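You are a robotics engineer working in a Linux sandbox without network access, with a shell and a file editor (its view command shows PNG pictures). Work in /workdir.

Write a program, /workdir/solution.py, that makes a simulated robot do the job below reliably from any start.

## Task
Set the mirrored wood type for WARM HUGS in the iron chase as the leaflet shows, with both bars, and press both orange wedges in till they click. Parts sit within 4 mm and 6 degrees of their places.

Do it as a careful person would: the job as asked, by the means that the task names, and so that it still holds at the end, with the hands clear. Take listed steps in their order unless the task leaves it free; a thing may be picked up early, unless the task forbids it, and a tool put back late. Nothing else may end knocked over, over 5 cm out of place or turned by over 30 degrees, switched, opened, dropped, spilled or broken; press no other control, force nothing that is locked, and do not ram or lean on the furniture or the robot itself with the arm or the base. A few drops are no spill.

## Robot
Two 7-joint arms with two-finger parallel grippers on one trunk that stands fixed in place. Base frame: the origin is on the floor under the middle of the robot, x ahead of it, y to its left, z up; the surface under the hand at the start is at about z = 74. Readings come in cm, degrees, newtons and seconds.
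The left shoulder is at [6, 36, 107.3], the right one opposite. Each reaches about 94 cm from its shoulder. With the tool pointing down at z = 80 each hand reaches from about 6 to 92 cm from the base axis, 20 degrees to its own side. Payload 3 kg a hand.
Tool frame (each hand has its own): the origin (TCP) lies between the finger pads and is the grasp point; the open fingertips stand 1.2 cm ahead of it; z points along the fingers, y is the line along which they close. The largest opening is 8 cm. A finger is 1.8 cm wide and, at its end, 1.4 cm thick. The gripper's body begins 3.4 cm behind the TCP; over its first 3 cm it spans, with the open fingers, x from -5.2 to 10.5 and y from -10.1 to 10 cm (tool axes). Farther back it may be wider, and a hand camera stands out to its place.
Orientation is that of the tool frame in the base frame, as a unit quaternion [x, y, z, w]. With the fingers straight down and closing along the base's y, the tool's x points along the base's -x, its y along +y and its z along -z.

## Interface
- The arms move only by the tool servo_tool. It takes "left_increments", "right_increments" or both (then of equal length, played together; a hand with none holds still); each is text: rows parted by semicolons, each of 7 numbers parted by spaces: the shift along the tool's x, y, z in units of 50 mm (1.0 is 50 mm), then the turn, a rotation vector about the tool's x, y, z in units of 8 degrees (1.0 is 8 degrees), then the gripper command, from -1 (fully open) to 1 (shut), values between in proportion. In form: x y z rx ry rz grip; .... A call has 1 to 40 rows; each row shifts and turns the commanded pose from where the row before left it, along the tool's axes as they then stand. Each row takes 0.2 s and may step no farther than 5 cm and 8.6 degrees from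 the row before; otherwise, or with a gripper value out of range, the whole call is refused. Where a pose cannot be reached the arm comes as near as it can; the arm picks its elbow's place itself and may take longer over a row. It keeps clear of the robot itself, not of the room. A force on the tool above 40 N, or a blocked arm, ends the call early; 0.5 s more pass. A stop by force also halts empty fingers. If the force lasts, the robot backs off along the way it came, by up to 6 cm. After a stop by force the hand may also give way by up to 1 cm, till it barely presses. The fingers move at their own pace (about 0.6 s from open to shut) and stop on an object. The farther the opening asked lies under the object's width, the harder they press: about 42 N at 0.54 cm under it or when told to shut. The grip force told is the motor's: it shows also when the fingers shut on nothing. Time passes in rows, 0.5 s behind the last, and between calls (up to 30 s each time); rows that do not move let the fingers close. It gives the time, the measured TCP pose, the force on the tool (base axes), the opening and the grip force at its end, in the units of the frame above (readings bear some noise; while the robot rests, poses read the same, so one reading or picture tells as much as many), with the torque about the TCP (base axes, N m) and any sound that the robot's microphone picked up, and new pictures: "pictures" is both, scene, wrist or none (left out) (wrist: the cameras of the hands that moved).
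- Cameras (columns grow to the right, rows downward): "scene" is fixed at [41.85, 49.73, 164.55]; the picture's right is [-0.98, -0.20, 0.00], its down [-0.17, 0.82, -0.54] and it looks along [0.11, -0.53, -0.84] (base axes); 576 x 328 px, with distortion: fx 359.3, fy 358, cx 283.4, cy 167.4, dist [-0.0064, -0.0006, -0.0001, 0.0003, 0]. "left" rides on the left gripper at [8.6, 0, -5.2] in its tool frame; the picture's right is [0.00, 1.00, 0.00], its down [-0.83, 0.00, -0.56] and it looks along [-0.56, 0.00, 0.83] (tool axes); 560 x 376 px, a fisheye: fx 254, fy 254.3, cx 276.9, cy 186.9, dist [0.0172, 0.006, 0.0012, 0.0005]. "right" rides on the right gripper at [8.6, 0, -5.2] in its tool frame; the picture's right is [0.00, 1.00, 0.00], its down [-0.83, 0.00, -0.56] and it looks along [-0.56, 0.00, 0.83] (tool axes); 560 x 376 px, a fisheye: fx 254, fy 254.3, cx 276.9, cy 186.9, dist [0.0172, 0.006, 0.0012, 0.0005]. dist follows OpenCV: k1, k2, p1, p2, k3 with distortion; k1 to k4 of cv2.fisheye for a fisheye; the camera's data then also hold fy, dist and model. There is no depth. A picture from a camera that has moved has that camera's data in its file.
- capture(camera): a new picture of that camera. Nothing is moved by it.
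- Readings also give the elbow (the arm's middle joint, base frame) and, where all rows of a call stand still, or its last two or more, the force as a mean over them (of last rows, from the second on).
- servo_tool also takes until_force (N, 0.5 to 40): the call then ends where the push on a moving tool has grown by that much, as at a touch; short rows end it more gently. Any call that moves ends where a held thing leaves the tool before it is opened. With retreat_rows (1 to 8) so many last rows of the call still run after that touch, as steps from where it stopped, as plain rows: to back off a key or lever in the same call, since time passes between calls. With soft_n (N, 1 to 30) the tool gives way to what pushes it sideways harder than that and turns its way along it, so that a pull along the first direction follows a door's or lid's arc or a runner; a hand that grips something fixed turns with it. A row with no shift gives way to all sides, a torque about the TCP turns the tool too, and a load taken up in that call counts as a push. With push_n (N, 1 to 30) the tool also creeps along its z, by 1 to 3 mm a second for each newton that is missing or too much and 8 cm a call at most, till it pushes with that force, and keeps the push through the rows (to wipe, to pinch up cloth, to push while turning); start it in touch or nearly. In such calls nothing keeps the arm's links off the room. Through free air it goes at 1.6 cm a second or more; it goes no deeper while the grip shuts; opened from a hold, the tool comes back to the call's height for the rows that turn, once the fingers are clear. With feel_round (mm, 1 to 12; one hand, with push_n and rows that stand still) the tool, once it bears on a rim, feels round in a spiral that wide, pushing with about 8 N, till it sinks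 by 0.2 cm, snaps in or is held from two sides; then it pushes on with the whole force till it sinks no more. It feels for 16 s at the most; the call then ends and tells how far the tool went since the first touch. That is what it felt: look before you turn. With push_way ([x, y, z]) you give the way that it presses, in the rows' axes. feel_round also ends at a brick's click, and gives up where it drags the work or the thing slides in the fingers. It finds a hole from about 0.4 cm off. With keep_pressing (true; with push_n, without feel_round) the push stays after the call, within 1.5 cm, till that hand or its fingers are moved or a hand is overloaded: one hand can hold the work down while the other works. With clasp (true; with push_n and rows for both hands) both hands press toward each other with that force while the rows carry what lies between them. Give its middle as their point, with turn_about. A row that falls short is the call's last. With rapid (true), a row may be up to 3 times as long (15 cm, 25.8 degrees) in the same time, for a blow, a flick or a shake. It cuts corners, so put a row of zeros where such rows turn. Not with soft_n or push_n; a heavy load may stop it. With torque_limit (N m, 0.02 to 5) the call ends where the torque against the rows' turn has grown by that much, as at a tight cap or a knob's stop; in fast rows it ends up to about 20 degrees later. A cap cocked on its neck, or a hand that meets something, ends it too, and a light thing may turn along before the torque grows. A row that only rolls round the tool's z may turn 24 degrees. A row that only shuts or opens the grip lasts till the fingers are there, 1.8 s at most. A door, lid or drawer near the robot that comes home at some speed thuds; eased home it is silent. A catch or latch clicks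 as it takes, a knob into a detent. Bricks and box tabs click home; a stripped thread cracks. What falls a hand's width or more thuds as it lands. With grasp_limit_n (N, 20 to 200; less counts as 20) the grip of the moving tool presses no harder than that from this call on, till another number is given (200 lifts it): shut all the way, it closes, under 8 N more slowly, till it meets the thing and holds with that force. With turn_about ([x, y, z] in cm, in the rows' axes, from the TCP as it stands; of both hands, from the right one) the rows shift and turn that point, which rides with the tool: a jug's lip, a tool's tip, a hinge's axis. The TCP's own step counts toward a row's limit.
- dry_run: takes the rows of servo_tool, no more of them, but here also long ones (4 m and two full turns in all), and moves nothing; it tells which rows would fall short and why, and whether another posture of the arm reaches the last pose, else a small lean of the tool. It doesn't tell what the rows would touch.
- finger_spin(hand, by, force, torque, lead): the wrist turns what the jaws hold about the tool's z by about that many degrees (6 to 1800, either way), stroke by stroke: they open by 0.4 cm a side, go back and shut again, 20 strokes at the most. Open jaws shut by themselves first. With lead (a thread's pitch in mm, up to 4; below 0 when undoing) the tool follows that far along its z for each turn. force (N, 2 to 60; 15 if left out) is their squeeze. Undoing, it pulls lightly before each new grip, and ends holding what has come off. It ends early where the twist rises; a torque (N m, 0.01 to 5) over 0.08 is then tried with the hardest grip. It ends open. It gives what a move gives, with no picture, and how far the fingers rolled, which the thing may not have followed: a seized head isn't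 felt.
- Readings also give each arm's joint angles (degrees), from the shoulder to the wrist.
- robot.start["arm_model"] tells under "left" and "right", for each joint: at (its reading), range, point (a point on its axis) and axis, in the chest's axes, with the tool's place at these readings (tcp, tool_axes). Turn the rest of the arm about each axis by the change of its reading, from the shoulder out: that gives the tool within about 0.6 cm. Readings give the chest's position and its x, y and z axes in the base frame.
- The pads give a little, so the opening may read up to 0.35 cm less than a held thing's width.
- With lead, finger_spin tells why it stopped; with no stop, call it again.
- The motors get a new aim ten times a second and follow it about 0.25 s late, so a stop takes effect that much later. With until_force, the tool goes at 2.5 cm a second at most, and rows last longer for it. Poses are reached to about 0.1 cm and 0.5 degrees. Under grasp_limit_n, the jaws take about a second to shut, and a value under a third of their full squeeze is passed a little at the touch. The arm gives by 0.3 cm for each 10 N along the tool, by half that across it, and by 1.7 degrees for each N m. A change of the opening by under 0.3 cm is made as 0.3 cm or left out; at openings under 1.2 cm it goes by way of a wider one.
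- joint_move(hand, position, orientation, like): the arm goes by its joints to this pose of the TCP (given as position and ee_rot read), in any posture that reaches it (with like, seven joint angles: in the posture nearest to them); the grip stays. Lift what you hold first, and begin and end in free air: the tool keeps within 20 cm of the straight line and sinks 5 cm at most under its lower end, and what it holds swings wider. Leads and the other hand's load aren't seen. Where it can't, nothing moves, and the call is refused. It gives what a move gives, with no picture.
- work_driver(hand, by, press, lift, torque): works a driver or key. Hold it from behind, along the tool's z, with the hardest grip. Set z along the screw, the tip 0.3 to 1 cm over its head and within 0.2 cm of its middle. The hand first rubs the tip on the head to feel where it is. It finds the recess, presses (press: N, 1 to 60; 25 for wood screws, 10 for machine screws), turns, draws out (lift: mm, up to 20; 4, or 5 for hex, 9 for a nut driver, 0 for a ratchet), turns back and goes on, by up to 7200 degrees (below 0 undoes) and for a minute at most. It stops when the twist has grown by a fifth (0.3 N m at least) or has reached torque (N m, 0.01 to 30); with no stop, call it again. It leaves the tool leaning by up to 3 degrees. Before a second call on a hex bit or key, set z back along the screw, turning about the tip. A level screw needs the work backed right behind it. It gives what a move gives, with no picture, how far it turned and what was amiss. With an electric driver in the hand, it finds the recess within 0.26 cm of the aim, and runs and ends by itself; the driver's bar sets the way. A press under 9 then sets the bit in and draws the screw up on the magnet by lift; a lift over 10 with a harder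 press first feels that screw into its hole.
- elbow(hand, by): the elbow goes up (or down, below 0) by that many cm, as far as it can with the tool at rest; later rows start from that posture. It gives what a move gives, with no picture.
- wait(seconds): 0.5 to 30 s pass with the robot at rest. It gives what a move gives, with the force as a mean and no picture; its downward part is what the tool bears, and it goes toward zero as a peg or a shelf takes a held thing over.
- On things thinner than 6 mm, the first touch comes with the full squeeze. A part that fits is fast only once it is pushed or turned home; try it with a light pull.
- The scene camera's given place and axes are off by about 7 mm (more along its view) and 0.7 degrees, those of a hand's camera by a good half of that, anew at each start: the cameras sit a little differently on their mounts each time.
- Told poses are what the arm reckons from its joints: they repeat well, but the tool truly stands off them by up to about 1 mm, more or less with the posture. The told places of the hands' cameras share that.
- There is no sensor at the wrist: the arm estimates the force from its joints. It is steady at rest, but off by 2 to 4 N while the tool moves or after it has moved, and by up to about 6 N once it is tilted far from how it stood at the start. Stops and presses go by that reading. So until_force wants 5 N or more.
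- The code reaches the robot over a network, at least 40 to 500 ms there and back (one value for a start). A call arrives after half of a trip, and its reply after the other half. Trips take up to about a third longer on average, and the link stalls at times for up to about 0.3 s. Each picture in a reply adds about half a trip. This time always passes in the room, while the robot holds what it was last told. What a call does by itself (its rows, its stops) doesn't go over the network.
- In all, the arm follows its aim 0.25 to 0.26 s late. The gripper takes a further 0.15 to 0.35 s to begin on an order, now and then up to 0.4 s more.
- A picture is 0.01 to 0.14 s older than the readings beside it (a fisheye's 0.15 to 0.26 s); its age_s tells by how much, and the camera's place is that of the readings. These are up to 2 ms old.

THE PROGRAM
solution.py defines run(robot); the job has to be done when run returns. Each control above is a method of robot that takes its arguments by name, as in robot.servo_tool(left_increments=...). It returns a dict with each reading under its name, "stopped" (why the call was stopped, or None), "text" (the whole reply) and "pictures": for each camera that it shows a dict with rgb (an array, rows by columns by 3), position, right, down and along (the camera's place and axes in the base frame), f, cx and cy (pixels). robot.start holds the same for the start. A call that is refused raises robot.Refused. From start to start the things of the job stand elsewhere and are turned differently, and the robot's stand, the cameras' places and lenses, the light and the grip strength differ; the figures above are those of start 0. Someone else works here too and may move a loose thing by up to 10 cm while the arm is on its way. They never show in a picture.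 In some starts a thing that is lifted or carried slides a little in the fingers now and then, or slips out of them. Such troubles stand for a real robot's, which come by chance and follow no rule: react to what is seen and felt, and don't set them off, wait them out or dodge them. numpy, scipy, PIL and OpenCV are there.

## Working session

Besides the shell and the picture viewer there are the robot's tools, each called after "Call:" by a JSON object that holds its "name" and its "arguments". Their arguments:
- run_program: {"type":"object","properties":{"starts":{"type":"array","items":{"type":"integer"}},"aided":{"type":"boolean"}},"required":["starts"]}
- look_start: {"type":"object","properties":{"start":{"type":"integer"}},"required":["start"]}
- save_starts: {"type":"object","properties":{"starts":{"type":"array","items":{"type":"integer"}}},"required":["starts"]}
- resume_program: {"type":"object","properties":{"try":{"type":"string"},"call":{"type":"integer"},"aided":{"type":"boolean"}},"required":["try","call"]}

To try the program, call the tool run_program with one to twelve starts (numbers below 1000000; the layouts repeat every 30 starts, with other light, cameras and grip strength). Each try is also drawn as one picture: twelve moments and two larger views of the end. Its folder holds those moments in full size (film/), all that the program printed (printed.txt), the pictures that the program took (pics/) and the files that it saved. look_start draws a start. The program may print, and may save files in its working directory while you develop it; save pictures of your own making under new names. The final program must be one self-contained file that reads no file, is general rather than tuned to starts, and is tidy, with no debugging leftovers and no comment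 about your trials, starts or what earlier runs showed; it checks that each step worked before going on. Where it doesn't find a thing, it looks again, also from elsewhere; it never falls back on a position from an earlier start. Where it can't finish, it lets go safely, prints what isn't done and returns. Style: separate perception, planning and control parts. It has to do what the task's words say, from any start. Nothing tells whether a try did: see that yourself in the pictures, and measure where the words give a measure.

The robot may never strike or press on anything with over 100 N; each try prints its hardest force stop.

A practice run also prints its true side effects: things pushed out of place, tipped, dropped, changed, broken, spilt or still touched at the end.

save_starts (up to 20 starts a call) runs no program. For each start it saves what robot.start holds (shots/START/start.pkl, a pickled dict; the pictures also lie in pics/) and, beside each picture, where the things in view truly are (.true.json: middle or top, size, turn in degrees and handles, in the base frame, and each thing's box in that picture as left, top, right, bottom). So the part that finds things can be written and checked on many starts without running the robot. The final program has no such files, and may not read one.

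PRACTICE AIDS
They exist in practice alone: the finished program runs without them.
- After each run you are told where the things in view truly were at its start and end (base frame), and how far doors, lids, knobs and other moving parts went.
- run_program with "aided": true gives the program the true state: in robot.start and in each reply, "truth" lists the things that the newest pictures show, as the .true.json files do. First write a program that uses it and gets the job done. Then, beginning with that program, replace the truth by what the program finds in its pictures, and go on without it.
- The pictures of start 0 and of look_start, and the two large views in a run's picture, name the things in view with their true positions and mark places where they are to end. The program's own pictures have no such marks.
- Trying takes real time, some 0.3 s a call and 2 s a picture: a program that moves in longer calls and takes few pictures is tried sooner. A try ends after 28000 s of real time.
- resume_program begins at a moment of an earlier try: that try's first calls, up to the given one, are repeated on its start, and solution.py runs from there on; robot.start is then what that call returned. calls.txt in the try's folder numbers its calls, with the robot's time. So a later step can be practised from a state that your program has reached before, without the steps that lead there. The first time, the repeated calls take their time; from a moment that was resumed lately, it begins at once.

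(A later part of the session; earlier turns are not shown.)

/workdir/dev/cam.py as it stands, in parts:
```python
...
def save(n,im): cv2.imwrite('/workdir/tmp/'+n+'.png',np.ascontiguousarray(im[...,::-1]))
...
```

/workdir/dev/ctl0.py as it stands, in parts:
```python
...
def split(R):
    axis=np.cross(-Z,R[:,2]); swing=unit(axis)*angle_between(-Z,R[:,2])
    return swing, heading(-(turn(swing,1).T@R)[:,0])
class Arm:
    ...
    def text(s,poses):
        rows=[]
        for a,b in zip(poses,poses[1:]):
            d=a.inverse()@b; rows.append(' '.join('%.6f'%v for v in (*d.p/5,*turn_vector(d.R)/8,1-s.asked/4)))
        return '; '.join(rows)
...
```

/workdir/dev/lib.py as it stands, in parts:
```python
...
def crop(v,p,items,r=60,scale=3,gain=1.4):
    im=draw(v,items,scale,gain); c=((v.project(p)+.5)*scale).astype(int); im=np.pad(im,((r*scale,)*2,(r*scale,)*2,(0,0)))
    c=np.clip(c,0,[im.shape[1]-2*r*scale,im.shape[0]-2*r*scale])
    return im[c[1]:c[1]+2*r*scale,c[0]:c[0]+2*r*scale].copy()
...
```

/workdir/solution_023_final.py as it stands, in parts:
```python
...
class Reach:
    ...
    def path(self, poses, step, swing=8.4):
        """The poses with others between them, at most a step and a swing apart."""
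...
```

View /workdir/runs/023_start87/film.png

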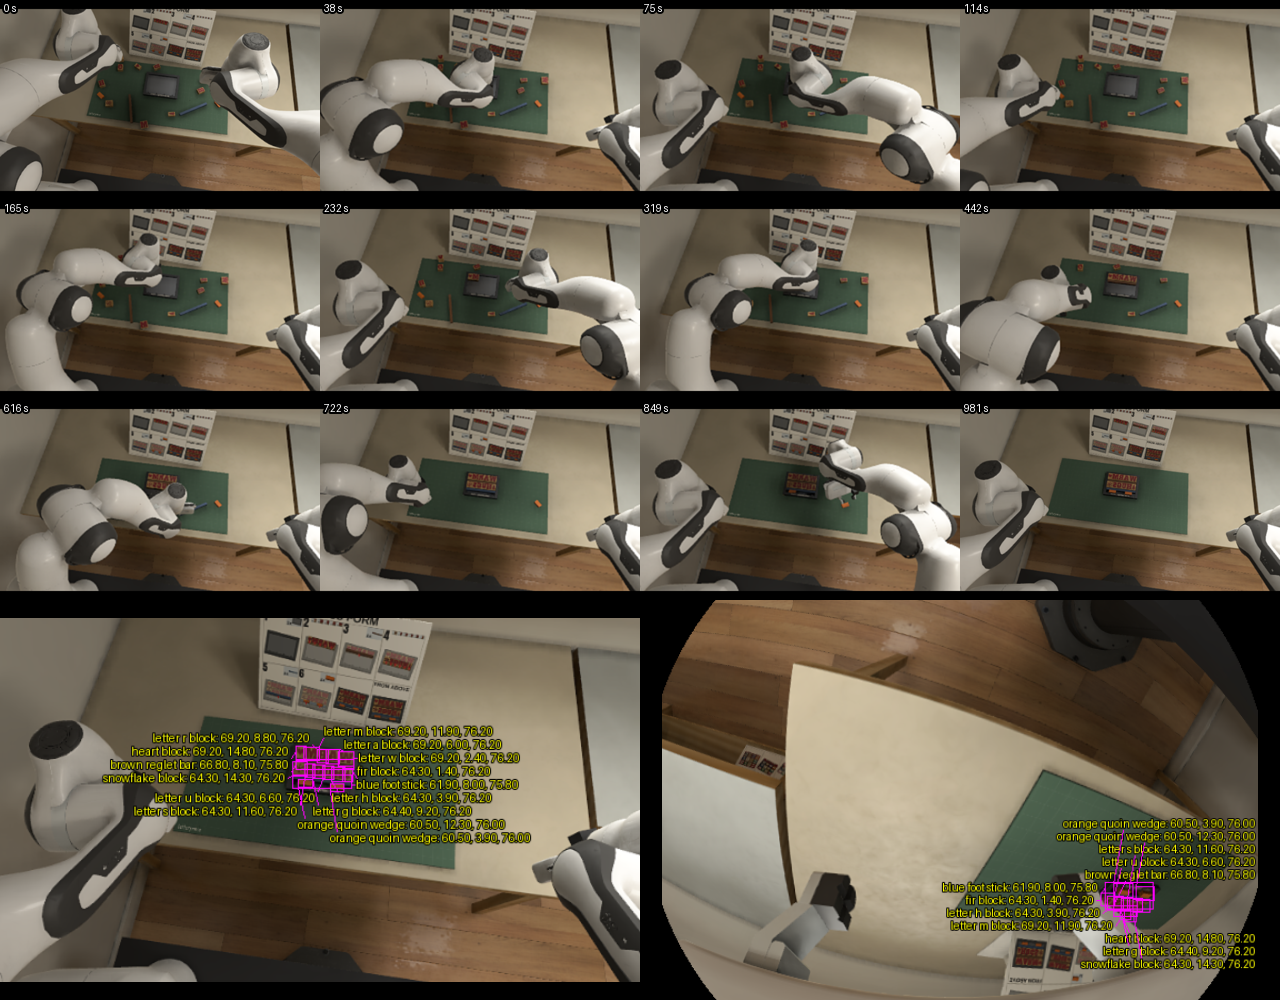

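```bash
cd /workdir && ls runs/023_start87 runs/023_start87/film | head -50; ls runs/023_start87/pics | tail -4; tail -5 runs/023_start87/calls.txt | cut -c1-300; grep -il snap runs/023_*/*.txt | head -30
```

```text
runs/023_start87:
calls.txt
film
film.png
pics
printed.txt
solution.py

runs/023_start87/film:
00_0s.png
01_38s.png
02_75s.png
03_114s.png
04_165s.png
05_232s.png
06_319s.png
07_442s.png
08_616s.png
09_722s.png
10_849s.png
11_981s.png
532_left.json
532_left.png
570_left.json
570_left.png
514 973.2 s servo_tool
515 975.4 s servo_tool
516 976.5 s servo_tool
517 977.7 s servo_tool
518 980.6 s joint_move
```

```bash
cd /workdir && cat > dev/ends.py <<'E'
import glob,sys,os
from PIL import Image,ImageDraw
runs=sorted(glob.glob('runs/'+sys.argv[1]+'*'))
W,H=380,300
S=Image.new('RGB',(4*W,3*H))
for i,r in enumerate(runs):
    p=sorted([f for f in glob.glob(r+'/pics/*.png') if 'scene' not in f],key=lambda f:int(os.path.basename(f).split('_')[0]))
    im=Image.open(p[-1]).crop((150,60,410,265)).resize((W,H),Image.LANCZOS)
    ImageDraw.Draw(im).text((4,4),r[5:]+' '+os.path.basename(p[-1])+' n=%d'%len(p),fill='yellow')
    S.paste(im,(i%4*W,i//4*H))
S.save('tmp/ends.png')
E
python dev/ends.py 023; ls runs/023_start87/pics | head -20; ls runs/023_start87/pics | wc -l
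```

```text
000_left.json
000_left.png
000_right.json
000_right.png
000_scene.json
000_scene.png
005_left.json
005_left.png
007_left.json
007_left.png
012_right.json
012_right.png
014_right.json
014_right.png
019_left.json
019_left.png
021_left.json
021_left.png
024_left.json
024_left.png
182
```

View /workdir/tmp/ends.png

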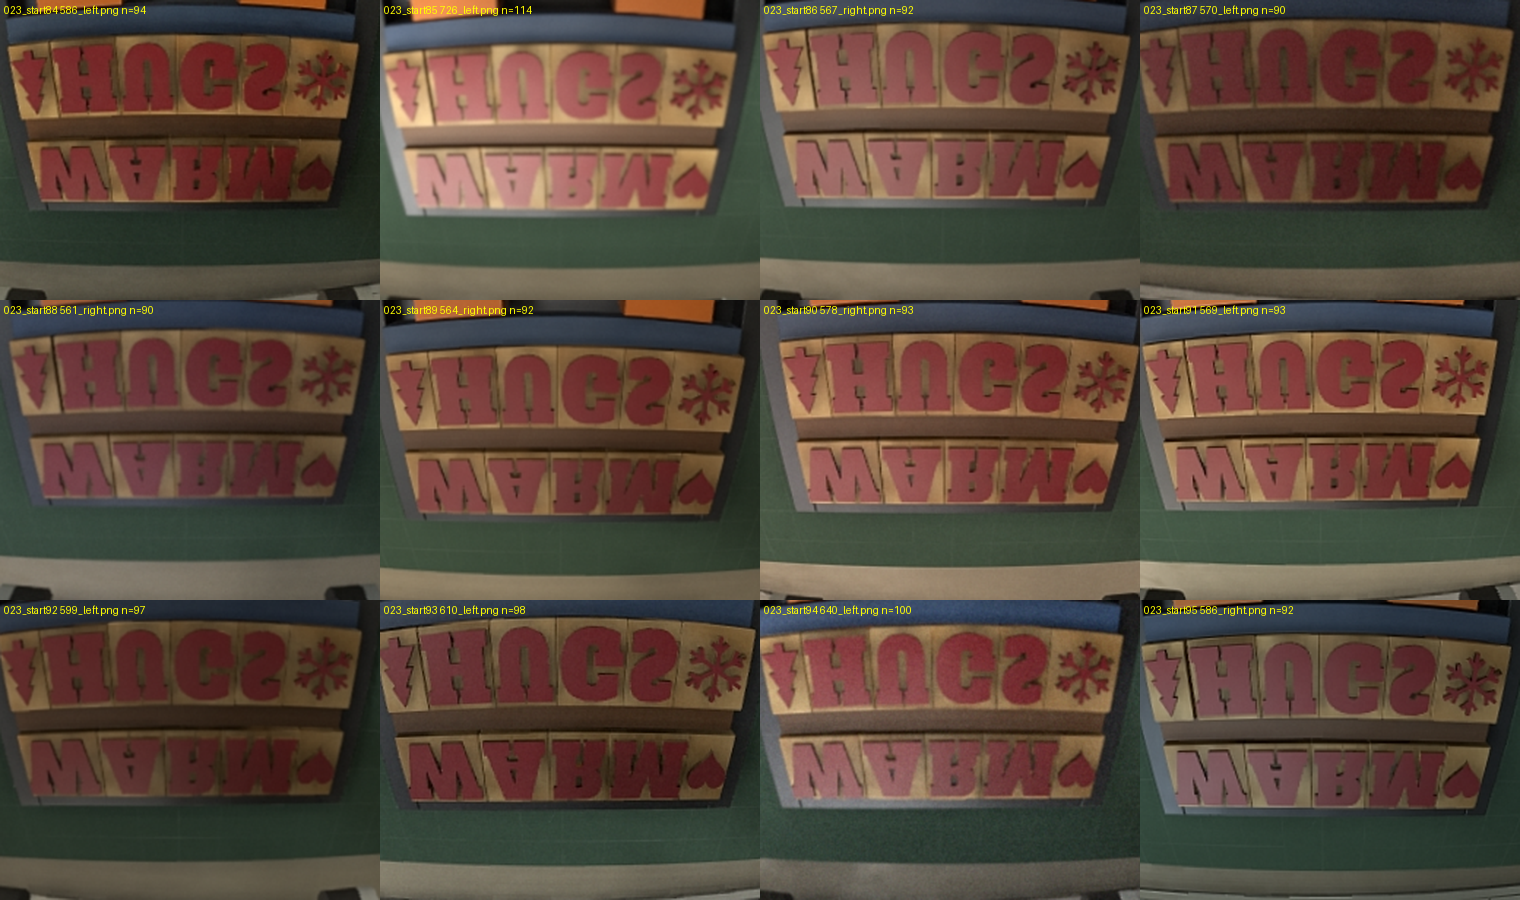

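Call:
{"name": "run_program", "arguments": {"starts": [96,97,98,99,100,101,102,103,104,105,106,107]}}

```text
start 96: the program ran to its end; ended at 1097 s after 558 calls; force stops 0; side effects: none; picture: runs/024_start96/film.png
truly, at the start (base frame, cm): letter w block middle [71.7, -12.3, 75.8], turned 100.0 degrees; letter a block middle [71.0, 27.4, 75.8], turned -119.0 degrees; letter r block middle [44.1, -33.6, 75.8], turned 32.0 degrees; letter m block middle [42.2, 29.5, 75.8], turned -46.0 degrees; heart block middle [70.7, 21.4, 75.8], turned -148.0 degrees; brown reglet bar middle [42.0, 2.2, 75.4], turned 152.0 degrees; fir block middle [45.3, -22.4, 75.8], turned 137.0 degrees; letter h block middle [38.0, 16.2, 75.7], turned 56.0 degrees; letter u block middle [66.3, -17.0, 75.8], turned -180.0 degrees; letter g block middle [71.1, 8.0, 75.8], turned 42.0 degrees; letter s block middle [62.3, -17.6, 75.8], turned 164.0 degrees; snowflake block middle [48.0, 20.3, 75.8], turned -21.0 degrees; blue foot stick middle [53.9, 12.0, 75.4], turned -5.0 degrees; orange quoin wedge middle [50.3, 30.3, 75.3], turned -154.0 degrees; orange quoin wedge middle [42.1, -15.6, 75.3], turned -63.0 degrees; iron chase middle [60.3, -2.0, 75.4], turned -90.0 degrees
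truly, at the end (base frame, cm): letter w block middle [64.2, -7.6, 76.2], turned -90.0 degrees; letter a block middle [64.2, -4.0, 76.2], turned -90.0 degrees; letter r block middle [64.2, -1.2, 76.2], turned -90.0 degrees; letter m block middle [64.2, 1.9, 76.2], turned -90.0 degrees; heart block middle [64.2, 4.8, 76.2], turned -90.0 degrees; brown reglet bar middle [61.8, -1.9, 75.8], turned 90.0 degrees; fir block middle [59.4, -8.5, 76.2], turned -90.0 degrees; letter h block middle [59.4, -6.0, 76.2], turned -90.0 degrees; letter u block middle [59.4, -3.3, 76.2], turned -90.0 degrees; letter g block middle [59.4, -0.7, 76.2], turned -90.0 degrees; letter s block middle [59.4, 1.7, 76.2], turned -90.0 degrees; snowflake block middle [59.4, 4.3, 76.2], turned -90.0 degrees; blue foot stick middle [57.0, -1.8, 75.8], turned -90.0 degrees; orange quoin wedge middle [55.5, 2.3, 76.0], turned -91.0 degrees; orange quoin wedge middle [55.5, -6.1, 76.0], turned 90.0 degrees
The form is set and locked.

start 97: the program ran to its end; ended at 752 s after 483 calls; force stops 0; side effects: none; picture: runs/024_start97/film.png
truly, at the start (base frame, cm): letter w block middle [69.8, -15.1, 75.8], turned -178.0 degrees; letter a block middle [61.5, 35.4, 75.8], turned 16.0 degrees; letter r block middle [57.0, -17.6, 75.8], turned -165.0 degrees; letter m block middle [62.9, 43.4, 75.8], turned 115.0 degrees; heart block middle [72.2, 36.4, 75.8], turned -115.0 degrees; brown reglet bar middle [41.4, 24.0, 75.4], turned -137.0 degrees; fir block middle [42.2, 8.5, 75.8], turned 134.0 degrees; letter h block middle [41.3, 15.1, 75.8], turned -84.0 degrees; letter u block middle [72.0, -22.1, 75.8], turned -177.0 degrees; letter g block middle [65.0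, 24.3, 75.8], turned -102.0 degrees; letter s block middle [71.3, 7.1, 75.8], turned -100.0 degrees; snowflake block middle [53.0, 29.7, 75.8], turned 172.0 degrees; blue foot stick middle [43.6, -9.3, 75.4], turned 90.0 degrees; orange quoin wedge middle [47.1, 11.5, 75.3], turned 105.0 degrees; orange quoin wedge middle [46.9, -20.4, 75.3], turned -142.0 degrees; green project board middle [55.8, 8.0, 74.3], turned -90.0 degrees
truly, at the end (base frame, cm): letter w block middle [64.2, 2.4, 76.2], turned -90.0 degrees; letter a block middle [64.2, 5.9, 76.2], turned -90.0 degrees; letter r block middle [64.2, 8.7, 76.2], turned -90.0 degrees; letter m block middle [64.2, 11.9, 76.2], turned -90.0 degrees; heart block middle [64.2, 14.8, 76.2], turned -90.0 degrees; brown reglet bar middle [61.8, 8.1, 75.8], turned -90.0 degrees; fir block middle [59.4, 1.4, 76.2], turned -90.0 degrees; letter h block middle [59.4, 3.9, 76.2], turned -90.0 degrees; letter u block middle [59.4, 6.6, 76.2], turned -90.0 degrees; letter g block middle [59.4, 9.2, 76.2], turned -90.0 degrees; letter s block middle [59.4, 11.6, 76.2], turned -90.0 degrees; snowflake block middle [59.4, 14.3, 76.2], turned -90.0 degrees; blue foot stick middle [57.0, 8.0, 75.8], turned 90.0 degrees; orange quoin wedge middle [55.5, 12.3, 76.0], turned 91.0 degrees; orange quoin wedge middle [55.5, 3.8, 76.0], turned 88.0 degrees
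The form is set and locked.

start 98: the program ran to its end; ended at 961 s after 631 calls; force stops 0; side effects: none; picture: runs/024_start98/film.png
truly, at the start (base frame, cm): letter w block middle [79.3, -24.7, 75.6], turned 29.0 degrees; letter a block middle [74.9, 38.6, 75.8], turned 64.0 degrees; letter r block middle [54.7, -3.5, 75.8], turned 160.0 degrees; letter m block middle [50.1, 17.7, 75.8], turned 119.0 degrees; heart block middle [68.9, 19.9, 75.8], turned 94.0 degrees; brown reglet bar middle [47.2, 35.9, 75.4], turned 100.0 degrees; fir block middle [42.8, -14.7, 75.7], turned 134.0 degrees; letter h block middle [54.4, 11.4, 75.8], turned 94.0 degrees; letter u block middle [75.7, 13.1, 75.8], turned -108.0 degrees; letter g block middle [66.4, 39.0, 75.8], turned -83.0 degrees; letter s block middle [68.7, -17.7, 75.8], turned -144.0 degrees; snowflake block middle [64.5, 27.4, 75.8], turned 145.0 degrees; blue foot stick middle [55.2, -19.7, 75.4], turned -161.0 degrees; orange quoin wedge middle [78.7, 43.3, 75.2], turned -16.0 degrees; orange quoin wedge middle [54.0, 7.0, 75.3], turned -150.0 degrees; green project board middle [60.8, 8.0, 74.3], turned -90.0 degrees
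truly, at the end (base frame, cm): letter w block middle [69.2, 2.4, 76.2], turned -90.0 degrees; letter a block middle [69.2, 5.9, 76.2], turned -90.0 degrees; letter r block middle [69.2, 8.7, 76.2], turned -90.0 degrees; letter m block middle [69.2, 11.8, 76.2], turned -90.0 degrees; heart block middle [69.2, 14.7, 76.2], turned -90.0 degrees; brown reglet bar middle [66.8, 8.1, 75.8], turned 90.0 degrees; fir block middle [64.4, 1.2, 76.2], turned -90.0 degrees; letter h block middle [64.4, 3.9, 76.2], turned -90.0 degrees; letter u block middle [64.4, 6.6, 76.2], turned -90.0 degrees; letter g block middle [64.4, 9.2, 76.2], turned -90.0 degrees; letter s block middle [64.4, 11.6, 76.2], turned -90.0 degrees; snowflake block middle [64.4, 14.2, 76.2], turned -90.0 degrees; blue foot stick middle [62.0, 8.0, 75.8], turned -90.0 degrees; orange quoin wedge middle [60.5, 3.8, 76.0], turned 90.0 degrees; orange quoin wedge middle [60.5, 12.2, 76.0], turned 91.0 degrees
right wedge: stopped in row 9 (left hand): the held thing left the tool; the commanded pose is now the measured one
The form is set and locked.

start 99: the program ran to its end; ended at 1328 s after 986 calls; force stops 0; side effects: none; picture: runs/024_start99/film.png
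truly, at the start (base frame, cm): letter w block middle [71.2, 3.1, 75.8], turned -142.0 degrees; letter a block middle [71.0, 17.0, 75.8], turned -27.0 degrees; letter r block middle [48.2, -6.8, 75.8], turned -128.0 degrees; letter m block middle [38.8, 21.5, 75.8], turned -158.0 degrees; heart block middle [71.8, 25.2, 75.8], turned -60.0 degrees; brown reglet bar middle [46.6, 41.8, 75.4], turned 29.0 degrees; fir block middle [42.1, 5.7, 75.8], turned -171.0 degrees; letter h block middle [39.5, 12.8, 75.8], turned 72.0 degrees; letter u block middle [61.2, -19.0, 75.8], turned 154.0 degrees; letter g block middle [65.9, 27.9, 75.8], turned 7.0 degrees; letter s block middle [68.6, -23.6, 75.8], turned 93.0 degrees; snowflake block middle [58.2, 36.4, 75.8], turned -128.0 degrees; blue foot stick middle [50.0, -18.7, 75.4], turned -27.0 degrees; orange quoin wedge middle [46.9, 15.5, 75.3], turned 52.0 degrees; orange quoin wedge middle [50.6, -1.4, 75.3], turned -84.0 degrees; letterpress leaflet middle [88.2, -1.2, 87.3], turned -89.0 degrees
truly, at the end (base frame, cm): letter w block middle [64.4, 2.4, 76.2], turned -90.0 degrees; letter a block middle [64.4, 6.0, 76.2], turned -90.0 degrees; letter r block middle [64.4, 8.8, 76.2], turned -90.0 degrees; letter m block middle [64.3, 11.9, 76.2], turned -90.0 degrees; heart block middle [64.3, 14.8, 76.2], turned -90.0 degrees; brown reglet bar middle [62.0, 8.0, 75.8], turned -90.0 degrees; fir block middle [42.1, 5.7, 75.8], turned -171.0 degrees; letter h block middle [49.7, 8.1, 75.8], turned -30.0 degrees; letter u block middle [59.6, 6.0, 76.2], turned -90.0 degrees; letter g block middle [59.5, 9.2, 76.2], turned -89.0 degrees; letter s block middle [59.5, 11.6, 76.2], turned -90.0 degrees; snowflake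 block middle [59.5, 14.3, 76.2], turned -90.0 degrees; blue foot stick middle [50.0, -18.7, 75.4], turned -27.0 degrees; orange quoin wedge middle [46.9, 15.5, 75.3], turned 53.0 degrees; orange quoin wedge middle [50.6, -1.4, 75.3], turned -84.0 degrees
reglet: stopped in row 3 (left hand): the held thing left the tool; the commanded pose is now the measured one
S: the S sits badly in the fingers
H: the H does not go in
H: the H does not go in
H: the H does not go in
H: the H does not go in
H: the H does not go in
H: the H does not go in
H: the H does not go in
H: the H does not go in
H: the H does not go in
H: the H does not go in
H: the H does not go in
H: the H does not go in
H: the H does not go in
Stopped: the H could not be set
Not done: the H is not set; the fir is not set; the foot stick is not set; the left wedge is not set; the right wedge is not set; the wedges have not both clicked

start 100: the program ran to its end; ended at 918 s after 543 calls; force stops 0; side effects: none; picture: runs/024_start100/film.png
truly, at the start (base frame, cm): letter w block middle [64.8, -17.8, 75.8], turned -128.0 degrees; letter a block middle [67.7, 31.6, 75.8], turned -109.0 degrees; letter r block middle [37.5, -18.5, 75.6], turned 178.0 degrees; letter m block middle [60.2, 34.7, 75.6], turned -55.0 degrees; heart block middle [71.5, 9.3, 75.8], turned 172.0 degrees; brown reglet bar middle [51.2, 12.1, 75.4], turned -171.0 degrees; fir block middle [58.9, -34.2, 75.8], turned -141.0 degrees; letter h block middle [53.4, 33.4, 75.8], turned -124.0 degrees; letter u block middle [70.6, 1.8, 75.8], turned 112.0 degrees; letter g block middle [74.7, 31.6, 75.5], turned -102.0 degrees; letter s block middle [74.4, -26.8, 75.6], turned 71.0 degrees; snowflake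 block middle [45.4, 25.0, 75.8], turned 132.0 degrees; blue foot stick middle [49.6, -33.8, 75.4], turned -97.0 degrees; orange quoin wedge middle [47.8, -8.8, 75.3], turned 168.0 degrees; orange quoin wedge middle [50.0, -19.7, 75.3], turned 84.0 degrees; green project board middle [55.8, -2.0, 74.3], turned -90.0 degrees
truly, at the end (base frame, cm): letter w block middle [64.2, -7.5, 76.2], turned -90.0 degrees; letter a block middle [64.2, -4.0, 76.2], turned -90.0 degrees; letter r block middle [64.2, -1.2, 76.2], turned -90.0 degrees; letter m block middle [64.2, 1.9, 76.2], turned -90.0 degrees; heart block middle [64.2, 4.8, 76.2], turned -90.0 degrees; brown reglet bar middle [61.8, -1.8, 75.8], turned -90.0 degrees; fir block middle [59.4, -8.6, 76.2], turned -90.0 degrees; letter h block middle [59.4, -6.1, 76.2], turned 90.0 degrees; letter u block middle [59.4, -3.4, 76.2], turned -90.0 degrees; letter g block middle [59.4, -0.8, 76.2], turned -90.0 degrees; letter s block middle [59.4, 1.6, 76.2], turned -90.0 degrees; snowflake block middle [59.4, 4.3, 76.2], turned -90.0 degrees; blue foot stick middle [57.0, -2.0, 75.8], turned -90.0 degrees; orange quoin wedge middle [55.5, 2.3, 76.0], turned 90.0 degrees; orange quoin wedge middle [55.5, -6.1, 76.0], turned 90.0 degrees
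The form is set and locked.

start 101: the program ran to its end; ended at 882 s after 545 calls; force stops 0; side effects: none; picture: runs/024_start101/film.png
truly, at the start (base frame, cm): letter w block middle [82.5, -16.4, 75.8], turned 100.0 degrees; letter a block middle [80.7, 42.8, 75.8], turned -24.0 degrees; letter r block middle [69.0, -6.3, 75.8], turned -99.0 degrees; letter m block middle [52.9, 39.7, 75.8], turned -93.0 degrees; heart block middle [74.0, 28.7, 75.8], turned -152.0 degrees; brown reglet bar middle [52.7, 30.1, 75.4], turned 161.0 degrees; fir block middle [67.0, -22.6, 75.8], turned -157.0 degrees; letter h block middle [67.5, 45.5, 75.8], turned 10.0 degrees; letter u block middle [80.3, 13.1, 75.8], turned -11.0 degrees; letter g block middle [72.9, 43.2, 75.8], turned -113.0 degrees; letter s block middle [80.6, -10.3, 75.8], turned -79.0 degrees; snowflake block middle [61.2, 48.6, 75.8], turned -16.0 degrees; blue foot stick middle [62.4, -12.0, 75.4], turned -1.0 degrees; orange quoin wedge middle [60.1, 10.2, 75.3], turned 27.0 degrees; orange quoin wedge middle [46.6, 4.0, 74.7], turned 79.0 degrees; green project board middle [65.8, 13.0, 74.3], turned -90.0 degrees
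truly, at the end (base frame, cm): letter w block middle [74.2, 7.4, 76.2], turned -90.0 degrees; letter a block middle [74.2, 11.0, 76.2], turned -90.0 degrees; letter r block middle [74.2, 13.8, 76.2], turned -90.0 degrees; letter m block middle [74.1, 16.9, 76.2], turned -90.0 degrees; heart block middle [74.1, 19.8, 76.2], turned -90.0 degrees; brown reglet bar middle [71.8, 13.0, 75.8], turned 90.0 degrees; fir block middle [69.4, 6.4, 76.2], turned -90.0 degrees; letter h block middle [69.4, 8.9, 76.2], turned -90.0 degrees; letter u block middle [69.4, 11.6, 76.2], turned -90.0 degrees; letter g block middle [69.4, 14.2, 76.2], turned -90.0 degrees; letter s block middle [69.3, 16.6, 76.2], turned -90.0 degrees; snowflake block middle [69.3, 19.3, 76.2], turned -90.0 degrees; blue foot stick middle [67.0, 13.1, 75.8], turned -90.0 degrees; orange quoin wedge middle [65.5, 17.3, 76.0], turned 89.0 degrees; orange quoin wedge middle [65.5, 8.9, 76.0], turned -90.0 degrees
The form is set and locked.

start 102: the program ran to its end; ended at 1185 s after 791 calls; force stops 0; side effects: none; picture: runs/024_start102/film.png
truly, at the start (base frame, cm): letter w block middle [66.1, 1.7, 75.8], turned 59.0 degrees; letter a block middle [63.5, 17.5, 75.8], turned -179.0 degrees; letter r block middle [33.5, -20.4, 75.8], turned -28.0 degrees; letter m block middle [50.1, 25.5, 75.8], turned 152.0 degrees; heart block middle [67.3, 22.7, 75.8], turned 166.0 degrees; brown reglet bar middle [41.7, 14.4, 75.4], turned -88.0 degrees; fir block middle [41.8, -29.3, 75.8], turned 38.0 degrees; letter h block middle [53.3, 16.7, 75.8], turned 127.0 degrees; letter u block middle [69.4, -24.9, 75.5], turned 153.0 degrees; letter g block middle [66.7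, -8.6, 75.8], turned 106.0 degrees; letter s block middle [65.7, -19.1, 75.8], turned 124.0 degrees; snowflake block middle [67.8, 38.0, 75.8], turned 5.0 degrees; blue foot stick middle [47.7, -18.0, 75.4], turned 5.0 degrees; orange quoin wedge middle [32.7, 16.3, 75.1], turned 50.0 degrees; orange quoin wedge middle [49.4, -26.0, 75.3], turned -110.0 degrees; iron chase middle [55.3, 3.0, 75.4], turned -90.0 degrees
truly, at the end (base frame, cm): letter w block middle [59.3, -2.5, 76.2], turned -90.0 degrees; letter a block middle [59.3, 1.0, 76.2], turned -90.0 degrees; letter r block middle [59.3, 3.8, 76.2], turned -90.0 degrees; letter m block middle [59.2, 6.9, 76.2], turned -90.0 degrees; heart block middle [59.2, 9.8, 76.2], turned -90.0 degrees; brown reglet bar middle [56.9, 3.1, 75.8], turned -90.0 degrees; fir block middle [54.5, -3.6, 76.2], turned -89.0 degrees; letter h block middle [54.5, -1.1, 76.2], turned -89.0 degrees; letter u block middle [54.5, 1.6, 76.2], turned -89.0 degrees; letter g block middle [54.4, 4.2, 76.2], turned -89.0 degrees; letter s block middle [54.4, 6.6, 76.2], turned -89.0 degrees; snowflake block middle [54.4, 9.2, 76.2], turned -89.0 degrees; blue foot stick middle [52.1, 3.0, 75.8], turned 91.0 degrees; orange quoin wedge middle [50.7, -1.2, 76.0], turned 91.0 degrees; orange quoin wedge middle [50.6, 7.2, 76.0], turned 90.0 degrees
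snowflake: stopped in row 9 (left hand): the held thing left the tool; the commanded pose is now the measured one
S: the S is not at its place yet
U: stopped in row 20 (right hand): the held thing left the tool; the commanded pose is now the measured one
foot stick: stopped in row 1 (right hand): the held thing left the tool; the commanded pose is now the measured one
right wedge: the right wedge sits badly in the fingers
right wedge: the right wedge does not go in
The form is set and locked.

start 103: the program ran to its end; ended at 907 s after 559 calls; force stops 0; side effects: none; picture: runs/024_start103/film.png
truly, at the start (base frame, cm): letter w block middle [67.2, -16.8, 75.8], turned -55.0 degrees; letter a block middle [71.1, 18.2, 75.8], turned 53.0 degrees; letter r block middle [59.4, -14.4, 75.8], turned 2.0 degrees; letter m block middle [45.5, 23.2, 75.8], turned -179.0 degrees; heart block middle [76.7, 24.2, 75.8], turned -177.0 degrees; brown reglet bar middle [60.9, 24.4, 75.4], turned 0.0 degrees; fir block middle [44.8, -18.1, 75.8], turned 93.0 degrees; letter h block middle [57.6, 32.2, 75.8], turned 85.0 degrees; letter u block middle [77.2, 1.9, 75.8], turned -10.0 degrees; letter g block middle [75.5, 10.9, 75.8], turned 100.0 degrees; letter s block middle [77.3, -25.9, 75.8], turned 25.0 degrees; snowflake block middle [62.6, 38.5, 75.8], turned -103.0 degrees; blue foot stick middle [49.0, 1.1, 75.4], turned -23.0 degrees; orange quoin wedge middle [61.6, 15.5, 75.3], turned 159.0 degrees; orange quoin wedge middle [43.5, -6.9, 75.3], turned 138.0 degrees; iron chase middle [65.3, 3.0, 75.4], turned -90.0 degrees
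truly, at the end (base frame, cm): letter w block middle [69.2, -2.6, 76.2], turned -90.0 degrees; letter a block middle [69.2, 0.9, 76.2], turned -90.0 degrees; letter r block middle [69.2, 3.7, 76.2], turned -90.0 degrees; letter m block middle [69.2, 6.8, 76.2], turned -90.0 degrees; heart block middle [69.2, 9.7, 76.2], turned -90.0 degrees; brown reglet bar middle [66.8, 3.1, 75.8], turned -90.0 degrees; fir block middle [64.4, -3.6, 76.2], turned -90.0 degrees; letter h block middle [64.4, -1.1, 76.2], turned -90.0 degrees; letter u block middle [64.4, 1.6, 76.2], turned -90.0 degrees; letter g block middle [64.4, 4.2, 76.2], turned -90.0 degrees; letter s block middle [64.4, 6.6, 76.2], turned -90.0 degrees; snowflake block middle [64.4, 9.2, 76.2], turned -90.0 degrees; blue foot stick middle [62.0, 3.0, 75.8], turned -90.0 degrees; orange quoin wedge middle [60.5, 7.2, 76.0], turned 92.0 degrees; orange quoin wedge middle [60.5, -1.2, 76.0], turned 90.0 degrees
G: the part has slipped
The form is set and locked.

start 104: the program ran to its end; ended at 966 s after 589 calls; force stops 0; side effects: none; picture: runs/024_start104/film.png
truly, at the start (base frame, cm): letter w block middle [66.2, -5.9, 75.8], turned -163.0 degrees; letter a block middle [69.5, 34.9, 75.5], turned -77.0 degrees; letter r block middle [55.8, -28.7, 75.6], turned 54.0 degrees; letter m block middle [32.3, 23.7, 75.6], turned -170.0 degrees; heart block middle [65.4, 6.8, 75.8], turned -29.0 degrees; brown reglet bar middle [45.9, 11.0, 75.4], turned 94.0 degrees; fir block middle [48.9, -22.6, 75.8], turned -163.0 degrees; letter h block middle [64.1, 43.9, 75.8], turned 7.0 degrees; letter u block middle [59.6, -22.6, 75.8], turned 32.0 degrees; letter g block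 middle [58.9, 38.2, 75.8], turned 126.0 degrees; letter s block middle [59.3, -13.2, 75.8], turned -88.0 degrees; snowflake block middle [48.3, -5.9, 75.8], turned -111.0 degrees; blue foot stick middle [36.0, -4.4, 75.4], turned -74.0 degrees; orange quoin wedge middle [44.6, 42.9, 75.3], turned -151.0 degrees; orange quoin wedge middle [65.3, -26.7, 75.3], turned 31.0 degrees; green project board middle [50.8, 8.0, 74.3], turned -90.0 degrees
truly, at the end (base frame, cm): letter w block middle [59.4, 2.5, 76.2], turned -89.0 degrees; letter a block middle [59.3, 6.0, 76.2], turned -89.0 degrees; letter r block middle [59.3, 8.8, 76.2], turned -89.0 degrees; letter m block middle [59.3, 11.9, 76.2], turned -89.0 degrees; heart block middle [59.2, 14.8, 76.2], turned -89.0 degrees; brown reglet bar middle [56.9, 8.1, 75.8], turned -89.0 degrees; fir block middle [54.6, 1.3, 76.2], turned -89.0 degrees; letter h block middle [54.5, 3.9, 76.2], turned -89.0 degrees; letter u block middle [54.5, 6.6, 76.2], turned -89.0 degrees; letter g block middle [54.5, 9.2, 76.2], turned -89.0 degrees; letter s block middle [54.5, 11.6, 76.2], turned -89.0 degrees; snowflake block middle [54.4, 14.2, 76.2], turned -89.0 degrees; blue foot stick middle [52.1, 8.1, 75.8], turned -89.0 degrees; orange quoin wedge middle [50.6, 12.2, 76.0], turned 90.0 degrees; orange quoin wedge middle [50.7, 3.8, 76.0], turned 90.0 degrees; green project board middle [50.8, 8.0, 74.3], turned -90.0 degrees
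The form is set and locked.

start 105: the program ran to its end; ended at 831 s after 497 calls; force stops 0; side effects: none; picture: runs/024_start105/film.png
truly, at the start (base frame, cm): letter w block middle [59.2, -8.2, 75.8], turned -104.0 degrees; letter a block middle [62.6, 40.9, 75.8], turned -137.0 degrees; letter r block middle [54.0, -24.2, 75.8], turned 42.0 degrees; letter m block middle [43.0, 10.6, 75.8], turned -34.0 degrees; heart block middle [66.3, 1.1, 75.8], turned 33.0 degrees; brown reglet bar middle [36.3, 22.1, 75.4], turned 49.0 degrees; fir block middle [48.6, -9.5, 75.8], turned 13.0 degrees; letter h block middle [48.0, 30.2, 75.8], turned -178.0 degrees; letter u block middle [66.6, 18.2, 75.8], turned -42.0 degrees; letter g block middle [64.7, 32.2, 75.8], turned -94.0 degrees; letter s block middle [77.2, -24.5, 75.2], turned 127.0 degrees; snowflake block middle [35.9, -1.2, 75.8], turned 162.0 degrees; blue foot stick middle [42.8, -20.7, 75.4], turned -128.0 degrees; orange quoin wedge middle [44.7, 38.7, 75.3], turned 8.0 degrees; orange quoin wedge middle [33.8, -8.0, 75.3], turned 139.0 degrees; iron chase middle [55.3, 8.0, 75.4], turned -90.0 degrees
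truly, at the end (base frame, cm): letter w block middle [59.2, 2.4, 76.2], turned -90.0 degrees; letter a block middle [59.2, 6.0, 76.2], turned -90.0 degrees; letter r block middle [59.2, 8.8, 76.2], turned -90.0 degrees; letter m block middle [59.2, 11.9, 76.2], turned -90.0 degrees; heart block middle [59.2, 14.8, 76.2], turned -90.0 degrees; brown reglet bar middle [56.8, 8.2, 75.8], turned 90.0 degrees; fir block middle [54.4, 1.4, 76.2], turned -90.0 degrees; letter h block middle [54.4, 3.9, 76.2], turned -90.0 degrees; letter u block middle [54.4, 6.6, 76.2], turned -90.0 degrees; letter g block middle [54.4, 9.2, 76.2], turned -90.0 degrees; letter s block middle [54.4, 11.6, 76.2], turned -90.0 degrees; snowflake block middle [54.4, 14.3, 76.2], turned -90.0 degrees; blue foot stick middle [52.0, 8.1, 75.8], turned -90.0 degrees; orange quoin wedge middle [50.5, 12.3, 76.0], turned 90.0 degrees; orange quoin wedge middle [50.5, 3.9, 76.0], turned 90.0 degrees; green project board middle [50.8, 8.0, 74.3], turned -90.0 degrees
The form is set and locked.

start 106: the program ran to its end; ended at 1175 s after 643 calls; force stops 0; side effects: none; picture: runs/024_start106/film.png
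truly, at the start (base frame, cm): letter w block middle [60.4, -23.5, 75.8], turned -172.0 degrees; letter a block middle [71.8, 27.5, 75.2], turned -27.0 degrees; letter r block middle [47.6, -34.2, 75.8], turned -107.0 degrees; letter m block middle [33.2, 23.6, 75.8], turned 151.0 degrees; heart block middle [61.1, 4.7, 75.8], turned -65.0 degrees; brown reglet bar middle [30.7, 6.1, 75.4], turned -99.0 degrees; fir block middle [31.7, -14.1, 75.8], turned 28.0 degrees; letter h block middle [43.4, 32.4, 75.8], turned -41.0 degrees; letter u block middle [53.0, -16.2, 75.8], turned -180.0 degrees; letter g block middle [55.3, 10.5, 75.8], turned 84.0 degrees; letter s block middle [64.9, -28.2, 75.5], turned 90.0 degrees; snowflake block middle [47.6, 16.9, 75.8], turned 94.0 degrees; blue foot stick middle [35.8, -13.5, 75.4], turned -88.0 degrees; orange quoin wedge middle [45.5, 22.3, 75.3], turned -60.0 degrees; orange quoin wedge middle [43.2, -18.4, 75.3], turned 24.0 degrees; iron chase middle [50.3, -2.0, 75.4], turned -90.0 degrees
truly, at the end (base frame, cm): letter w block middle [54.2, -7.7, 76.2], turned -90.0 degrees; letter a block middle [54.2, -4.0, 76.2], turned -90.0 degrees; letter r block middle [54.2, -1.2, 76.2], turned -90.0 degrees; letter m block middle [54.2, 1.9, 76.2], turned -90.0 degrees; heart block middle [54.2, 4.8, 76.2], turned -90.0 degrees; brown reglet bar middle [51.8, -1.9, 75.8], turned -90.0 degrees; fir block middle [49.4, -8.6, 76.2], turned -90.0 degrees; letter h block middle [49.4, -6.1, 76.2], turned -90.0 degrees; letter u block middle [49.4, -3.4, 76.2], turned -90.0 degrees; letter g block middle [49.4, -0.8, 76.2], turned -90.0 degrees; letter s block middle [49.4, 1.6, 76.2], turned -90.0 degrees; snowflake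 block middle [49.4, 4.3, 76.2], turned -90.0 degrees; blue foot stick middle [47.0, -2.0, 75.8], turned -90.0 degrees; orange quoin wedge middle [45.5, 2.3, 76.0], turned 90.0 degrees; orange quoin wedge middle [45.5, -6.1, 76.0], turned 90.0 degrees
M: stopped in row 3 (left hand): the held thing left the tool; the commanded pose is now the measured one
S: stopped in row 3 (right hand): the held thing left the tool; the commanded pose is now the measured one
The form is set and locked.

start 107: the program ran to its end; ended at 914 s after 570 calls; force stops 0; side effects: none; picture: runs/024_start107/film.png
truly, at the start (base frame, cm): letter w block middle [81.7, -20.6, 75.2], turned 94.0 degrees; letter a block middle [65.6, 30.4, 75.8], turned 145.0 degrees; letter r block middle [47.6, -33.4, 75.7], turned -124.0 degrees; letter m block middle [41.4, 32.9, 75.8], turned 24.0 degrees; heart block middle [66.5, -4.1, 75.8], turned -142.0 degrees; brown reglet bar middle [39.2, 11.0, 75.4], turned -169.0 degrees; fir block middle [54.1, -30.3, 75.8], turned 30.0 degrees; letter h block middle [36.3, 22.6, 75.8], turned -73.0 degrees; letter u block middle [66.6, 2.8, 75.8], turned -12.0 degrees; letter g block middle [65.6, 15.0, 75.8], turned 21.0 degrees; letter s block middle [60.1, -26.5, 75.8], turned -176.0 degrees; snowflake block middle [45.4, 20.0, 75.8], turned -49.0 degrees; blue foot stick middle [40.4, -20.7, 75.4], turned -1.0 degrees; orange quoin wedge middle [35.4, 27.6, 75.3], turned 134.0 degrees; orange quoin wedge middle [34.0, 3.5, 75.3], turned 84.0 degrees; iron chase middle [55.3, 3.0, 75.4], turned -90.0 degrees
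truly, at the end (base frame, cm): letter w block middle [59.2, -2.6, 76.2], turned -90.0 degrees; letter a block middle [59.2, 0.9, 76.2], turned -90.0 degrees; letter r block middle [59.2, 3.7, 76.2], turned -90.0 degrees; letter m block middle [59.2, 6.8, 76.2], turned -90.0 degrees; heart block middle [59.2, 9.7, 76.2], turned -90.0 degrees; brown reglet bar middle [56.8, 3.1, 75.8], turned -90.0 degrees; fir block middle [54.4, -3.6, 76.2], turned -90.0 degrees; letter h block middle [54.4, -1.1, 76.2], turned -90.0 degrees; letter u block middle [54.4, 1.6, 76.2], turned -90.0 degrees; letter g block middle [54.4, 4.2, 76.2], turned -90.0 degrees; letter s block middle [54.4, 6.6, 76.2], turned -90.0 degrees; snowflake block middle [54.4, 9.2, 76.2], turned -90.0 degrees; blue foot stick middle [52.0, 3.0, 75.8], turned -90.0 degrees; orange quoin wedge middle [50.5, 7.2, 76.0], turned 89.0 degrees; orange quoin wedge middle [50.6, -1.2, 76.0], turned 88.0 degrees
reglet: stopped in row 9 (left hand): the held thing left the tool; the commanded pose is now the measured one
The form is set and locked.
```

```bash
cd /workdir && cat dev/lib.py | head -80; ls runs/024_start99/pics/*.png | sed 's/.*\///' | tr '\n' ' '; echo; ls runs/024_start100/pics/*.png | sed 's/.*\///' | tr '\n' ' '
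```

```text
import glob,pickle,sys,time,os
sys.path.insert(0,'/workdir/dev')
DRILL_ON=0; DRILL_KINDS=None
for _f in sorted(glob.glob('/workdir/src/*.py')): exec(compile(open(_f).read(),_f,'exec'))
from cam import load,save
np.set_printoptions(suppress=True,linewidth=200,precision=2)
def getview(f,cams):
    d=load(f); pic,p,R,T=d[:4]; op=d[4] if len(d)>4 else 8
    side='left' if 'left' in f.split('/')[-1] else 'right'
    tool=Pose(p,R); v=View(pic,cams[side],tool,hand_solids(tool,op)); v.truth=T; return v
def alltruth(s):
    T={}
    for t in [t for f in glob.glob(f'/workdir/runs/011_start{s}/survey*.pkl') for t in load(f)[3]]:
        T[t['name']+(str(round(t['centre'][0]/2))+str(round(t['centre'][1]/2)) if 'wedge' in t['name'] else '')]=t
    return T
def draw(v,items,scale=2,gain=1.4):
    im=cv2.resize(np.clip(v.lens['rgb']*gain,0,255).astype(np.uint8),None,fx=scale,fy=scale,interpolation=cv2.INTER_CUBIC)
    for P,c in items:
        for q in v.project(P).reshape(-1,2): cv2.circle(im,tuple(np.round((q+.5)*scale-.5).astype(int).tolist()),1,c,-1)
    return im
TN={'heart block':'heart','snowflake block':'snowflake','fir block':'fir','brown reglet bar':'reglet','blue foot stick':'foot stick',**{f'letter {c.lower()} block':c for c in 'MRAWSGUH'}}
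def getcams(s):
    cams={'left':Camera(),'right':Camera()}
    for k in cams:
        f=f'/workdir/tmp/mount_{s}_{k}.pkl'
        if os.path.exists(f): cams[k].mount=Pose(*load(f))
    return cams
def crop(v,p,items,r=60,scale=3,gain=1.4):
    im=draw(v,items,scale,gain); c=((v.project(p)+.5)*scale).astype(int); im=np.pad(im,((r*scale,)*2,(r*scale,)*2,(0,0)))
    c=np.clip(c,0,[im.shape[1]-2*r*scale,im.shape[0]-2*r*scale])
    return im[c[1]:c[1]+2*r*scale,c[0]:c[0]+2*r*scale].copy()
def sheet(tiles,n):
    tiles=list(tiles); tiles+=[tiles[0]*0]*(-len(tiles)%n)
    return np.vstack([np.hstack(tiles[i:i+n]) for i in range(0,len(tiles),n)])
def getbench(s):
    cams=getcams(s)
    V=[getview(f,cams) for f in sorted(glob.glob(f'/workdir/runs/011_start{s}/survey*.pkl'))]
    b=find_board(V,74.6); return cams,V,Bench(find_table(V,b),b,find_chase(V,b),find_leaflet(V[2:4],b))

def restore(run,n):
    f=glob.glob(f'/workdir/runs/{run}/v{n:03d}_*.pkl')[0]; pic,p,R,T,op,m,S=load(f)
    cam=Camera(); cam.mount=Pose(*m); tool=Pose(p,R); v=View(pic,cam,tool,hand_solids(tool,op)); v.truth=T; v.opening=op
    if not S: return v,None
    bx=lambda k: Box(Pose(*S[k][:2]),S[k][2])
    B=Bench(bx('table'),bx('board'),Pose(*S['chase']),bx('leaflet')); B.form={n:Pose(*q) for n,q in S['form'].items()}; B.in_hand=S['hand']
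    for name,sh,p,R,sc,de in S['loose']:
        s=Sighting({SHAPES[sh]:[(sc,Pose(p,R))]},de); s.name=name; B.sightings.append(s)
    if S.get('held'): v.held=Pose(*S['held']); v.load=SHAPES[B.in_hand].solids_at(tool@v.held) if B.in_hand else []
    return v,B
def edgepts(v,pose,edges,solids=()):
    P=pose@edges[:,:3]; ray=unit(v.pose.p-P); f=np.maximum((ray*(edges[:,6:9]@pose.R.T)).sum(1),(ray*(edges[:,9:12]@pose.R.T)).sum(1))
    return P[(f>0)&v.shows(P,solids)]
def nviews(run): return len(glob.glob(f'/workdir/runs/{run}/v*.pkl'))
000_left.png 000_right.png 000_scene.png 005_left.png 007_left.png 011_right.png 013_right.png 018_left.png 020_left.png 023_left.png 025_left.png 028_left.png 030_left.png 033_left.png 042_right.png 044_right.png 047_right.png 049_right.png 052_right.png 054_right.png 057_right.png 059_right.png 062_right.png 064_right.png 067_right.png 072_left.png 074_left.png 077_left.png 079_left.png 083_left.png 091_left.png 1006_left.png 1017_left.png 101_left.png 1028_left.png 1039_left.png 104_left.png 113_left.png 122_left.png 125_left.png 134_left.png 143_left.png 146_left.png 154_left.png 163_left.png 166_left.png 174_left.png 185_left.png 189_left.png 192_left.png 204_left.png 207_left.png 215_left.png 227_right.png 238_left.png 246_left.png 261_left.png 264_left.png 272_left.png 281_left.png 286_right.png 294_right.png 295_right.png 307_left.png 311_left.png 317_left.png 326_left.png 333_left.png 342_left.png 345_left.png 352_left.png 361_left.png 366_right.png 373_right.png 382_right.png 387_left.png 393_left.png 402_left.png 409_left.png 420_left.png 432_left.png 442_left.png 452_left.png 459_left.png 470_left.png 482_left.png 492_left.png 502_left.png 510_left.png 521_left.png 532_left.png 542_left.png 554_left.png 561_left.png 572_left.png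 584_left.png 594_left.png 602_left.png 609_left.png 621_left.png 632_left.png 642_left.png 652_left.png 659_left.png 670_left.png 681_left.png 692_left.png 702_left.png 709_left.png 720_left.png 732_left.png 742_left.png 753_left.png 760_left.png 771_left.png 783_left.png 793_left.png 801_left.png 808_left.png 820_left.png 831_left.png 841_left.png 850_left.png 857_left.png 869_left.png 880_left.png 890_left.png 900_left.png 907_left.png 919_left.png 930_left.png 940_left.png 951_left.png 958_left.png 969_left.png 981_left.png 991_left.png 999_left.png 
000_left.png 000_right.png 000_scene.png 005_left.png 007_left.png 011_right.png 014_right.png 018_right.png 020_right.png 023_right.png 025_right.png 028_right.png 030_right.png 033_right.png 042_left.png 045_left.png 047_left.png 050_left.png 052_left.png 055_left.png 057_left.png 060_left.png 063_left.png 065_left.png 068_left.png 073_right.png 075_right.png 078_right.png 080_right.png 086_left.png 094_left.png 104_left.png 112_left.png 121_left.png 125_left.png 133_left.png 142_left.png 148_right.png 156_right.png 165_right.png 171_left.png 179_left.png 187_left.png 193_right.png 201_right.png 212_right.png 217_left.png 225_left.png 240_left.png 244_left.png 250_left.png 259_left.png 266_left.png 275_left.png 280_right.png 284_right.png 288_right.png 294_right.png 303_right.png 310_right.png 319_right.png 324_left.png 331_left.png 340_left.png 343_left.png 349_left.png 360_right.png 366_right.png 375_right.png 382_right.png 391_right.png 396_left.png 403_left.png 412_left.png 417_right.png 424_right.png 435_right.png 438_right.png 441_right.png 448_right.png 463_right.png 465_right.png 468_right.png 475_right.png 483_right.png 489_right.png 500_left.png 507_left.png 513_left.png 518_right.png 524_right.png 535_right.png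 542_right.png 548_right.png 550_right.png 594_right.png 
```

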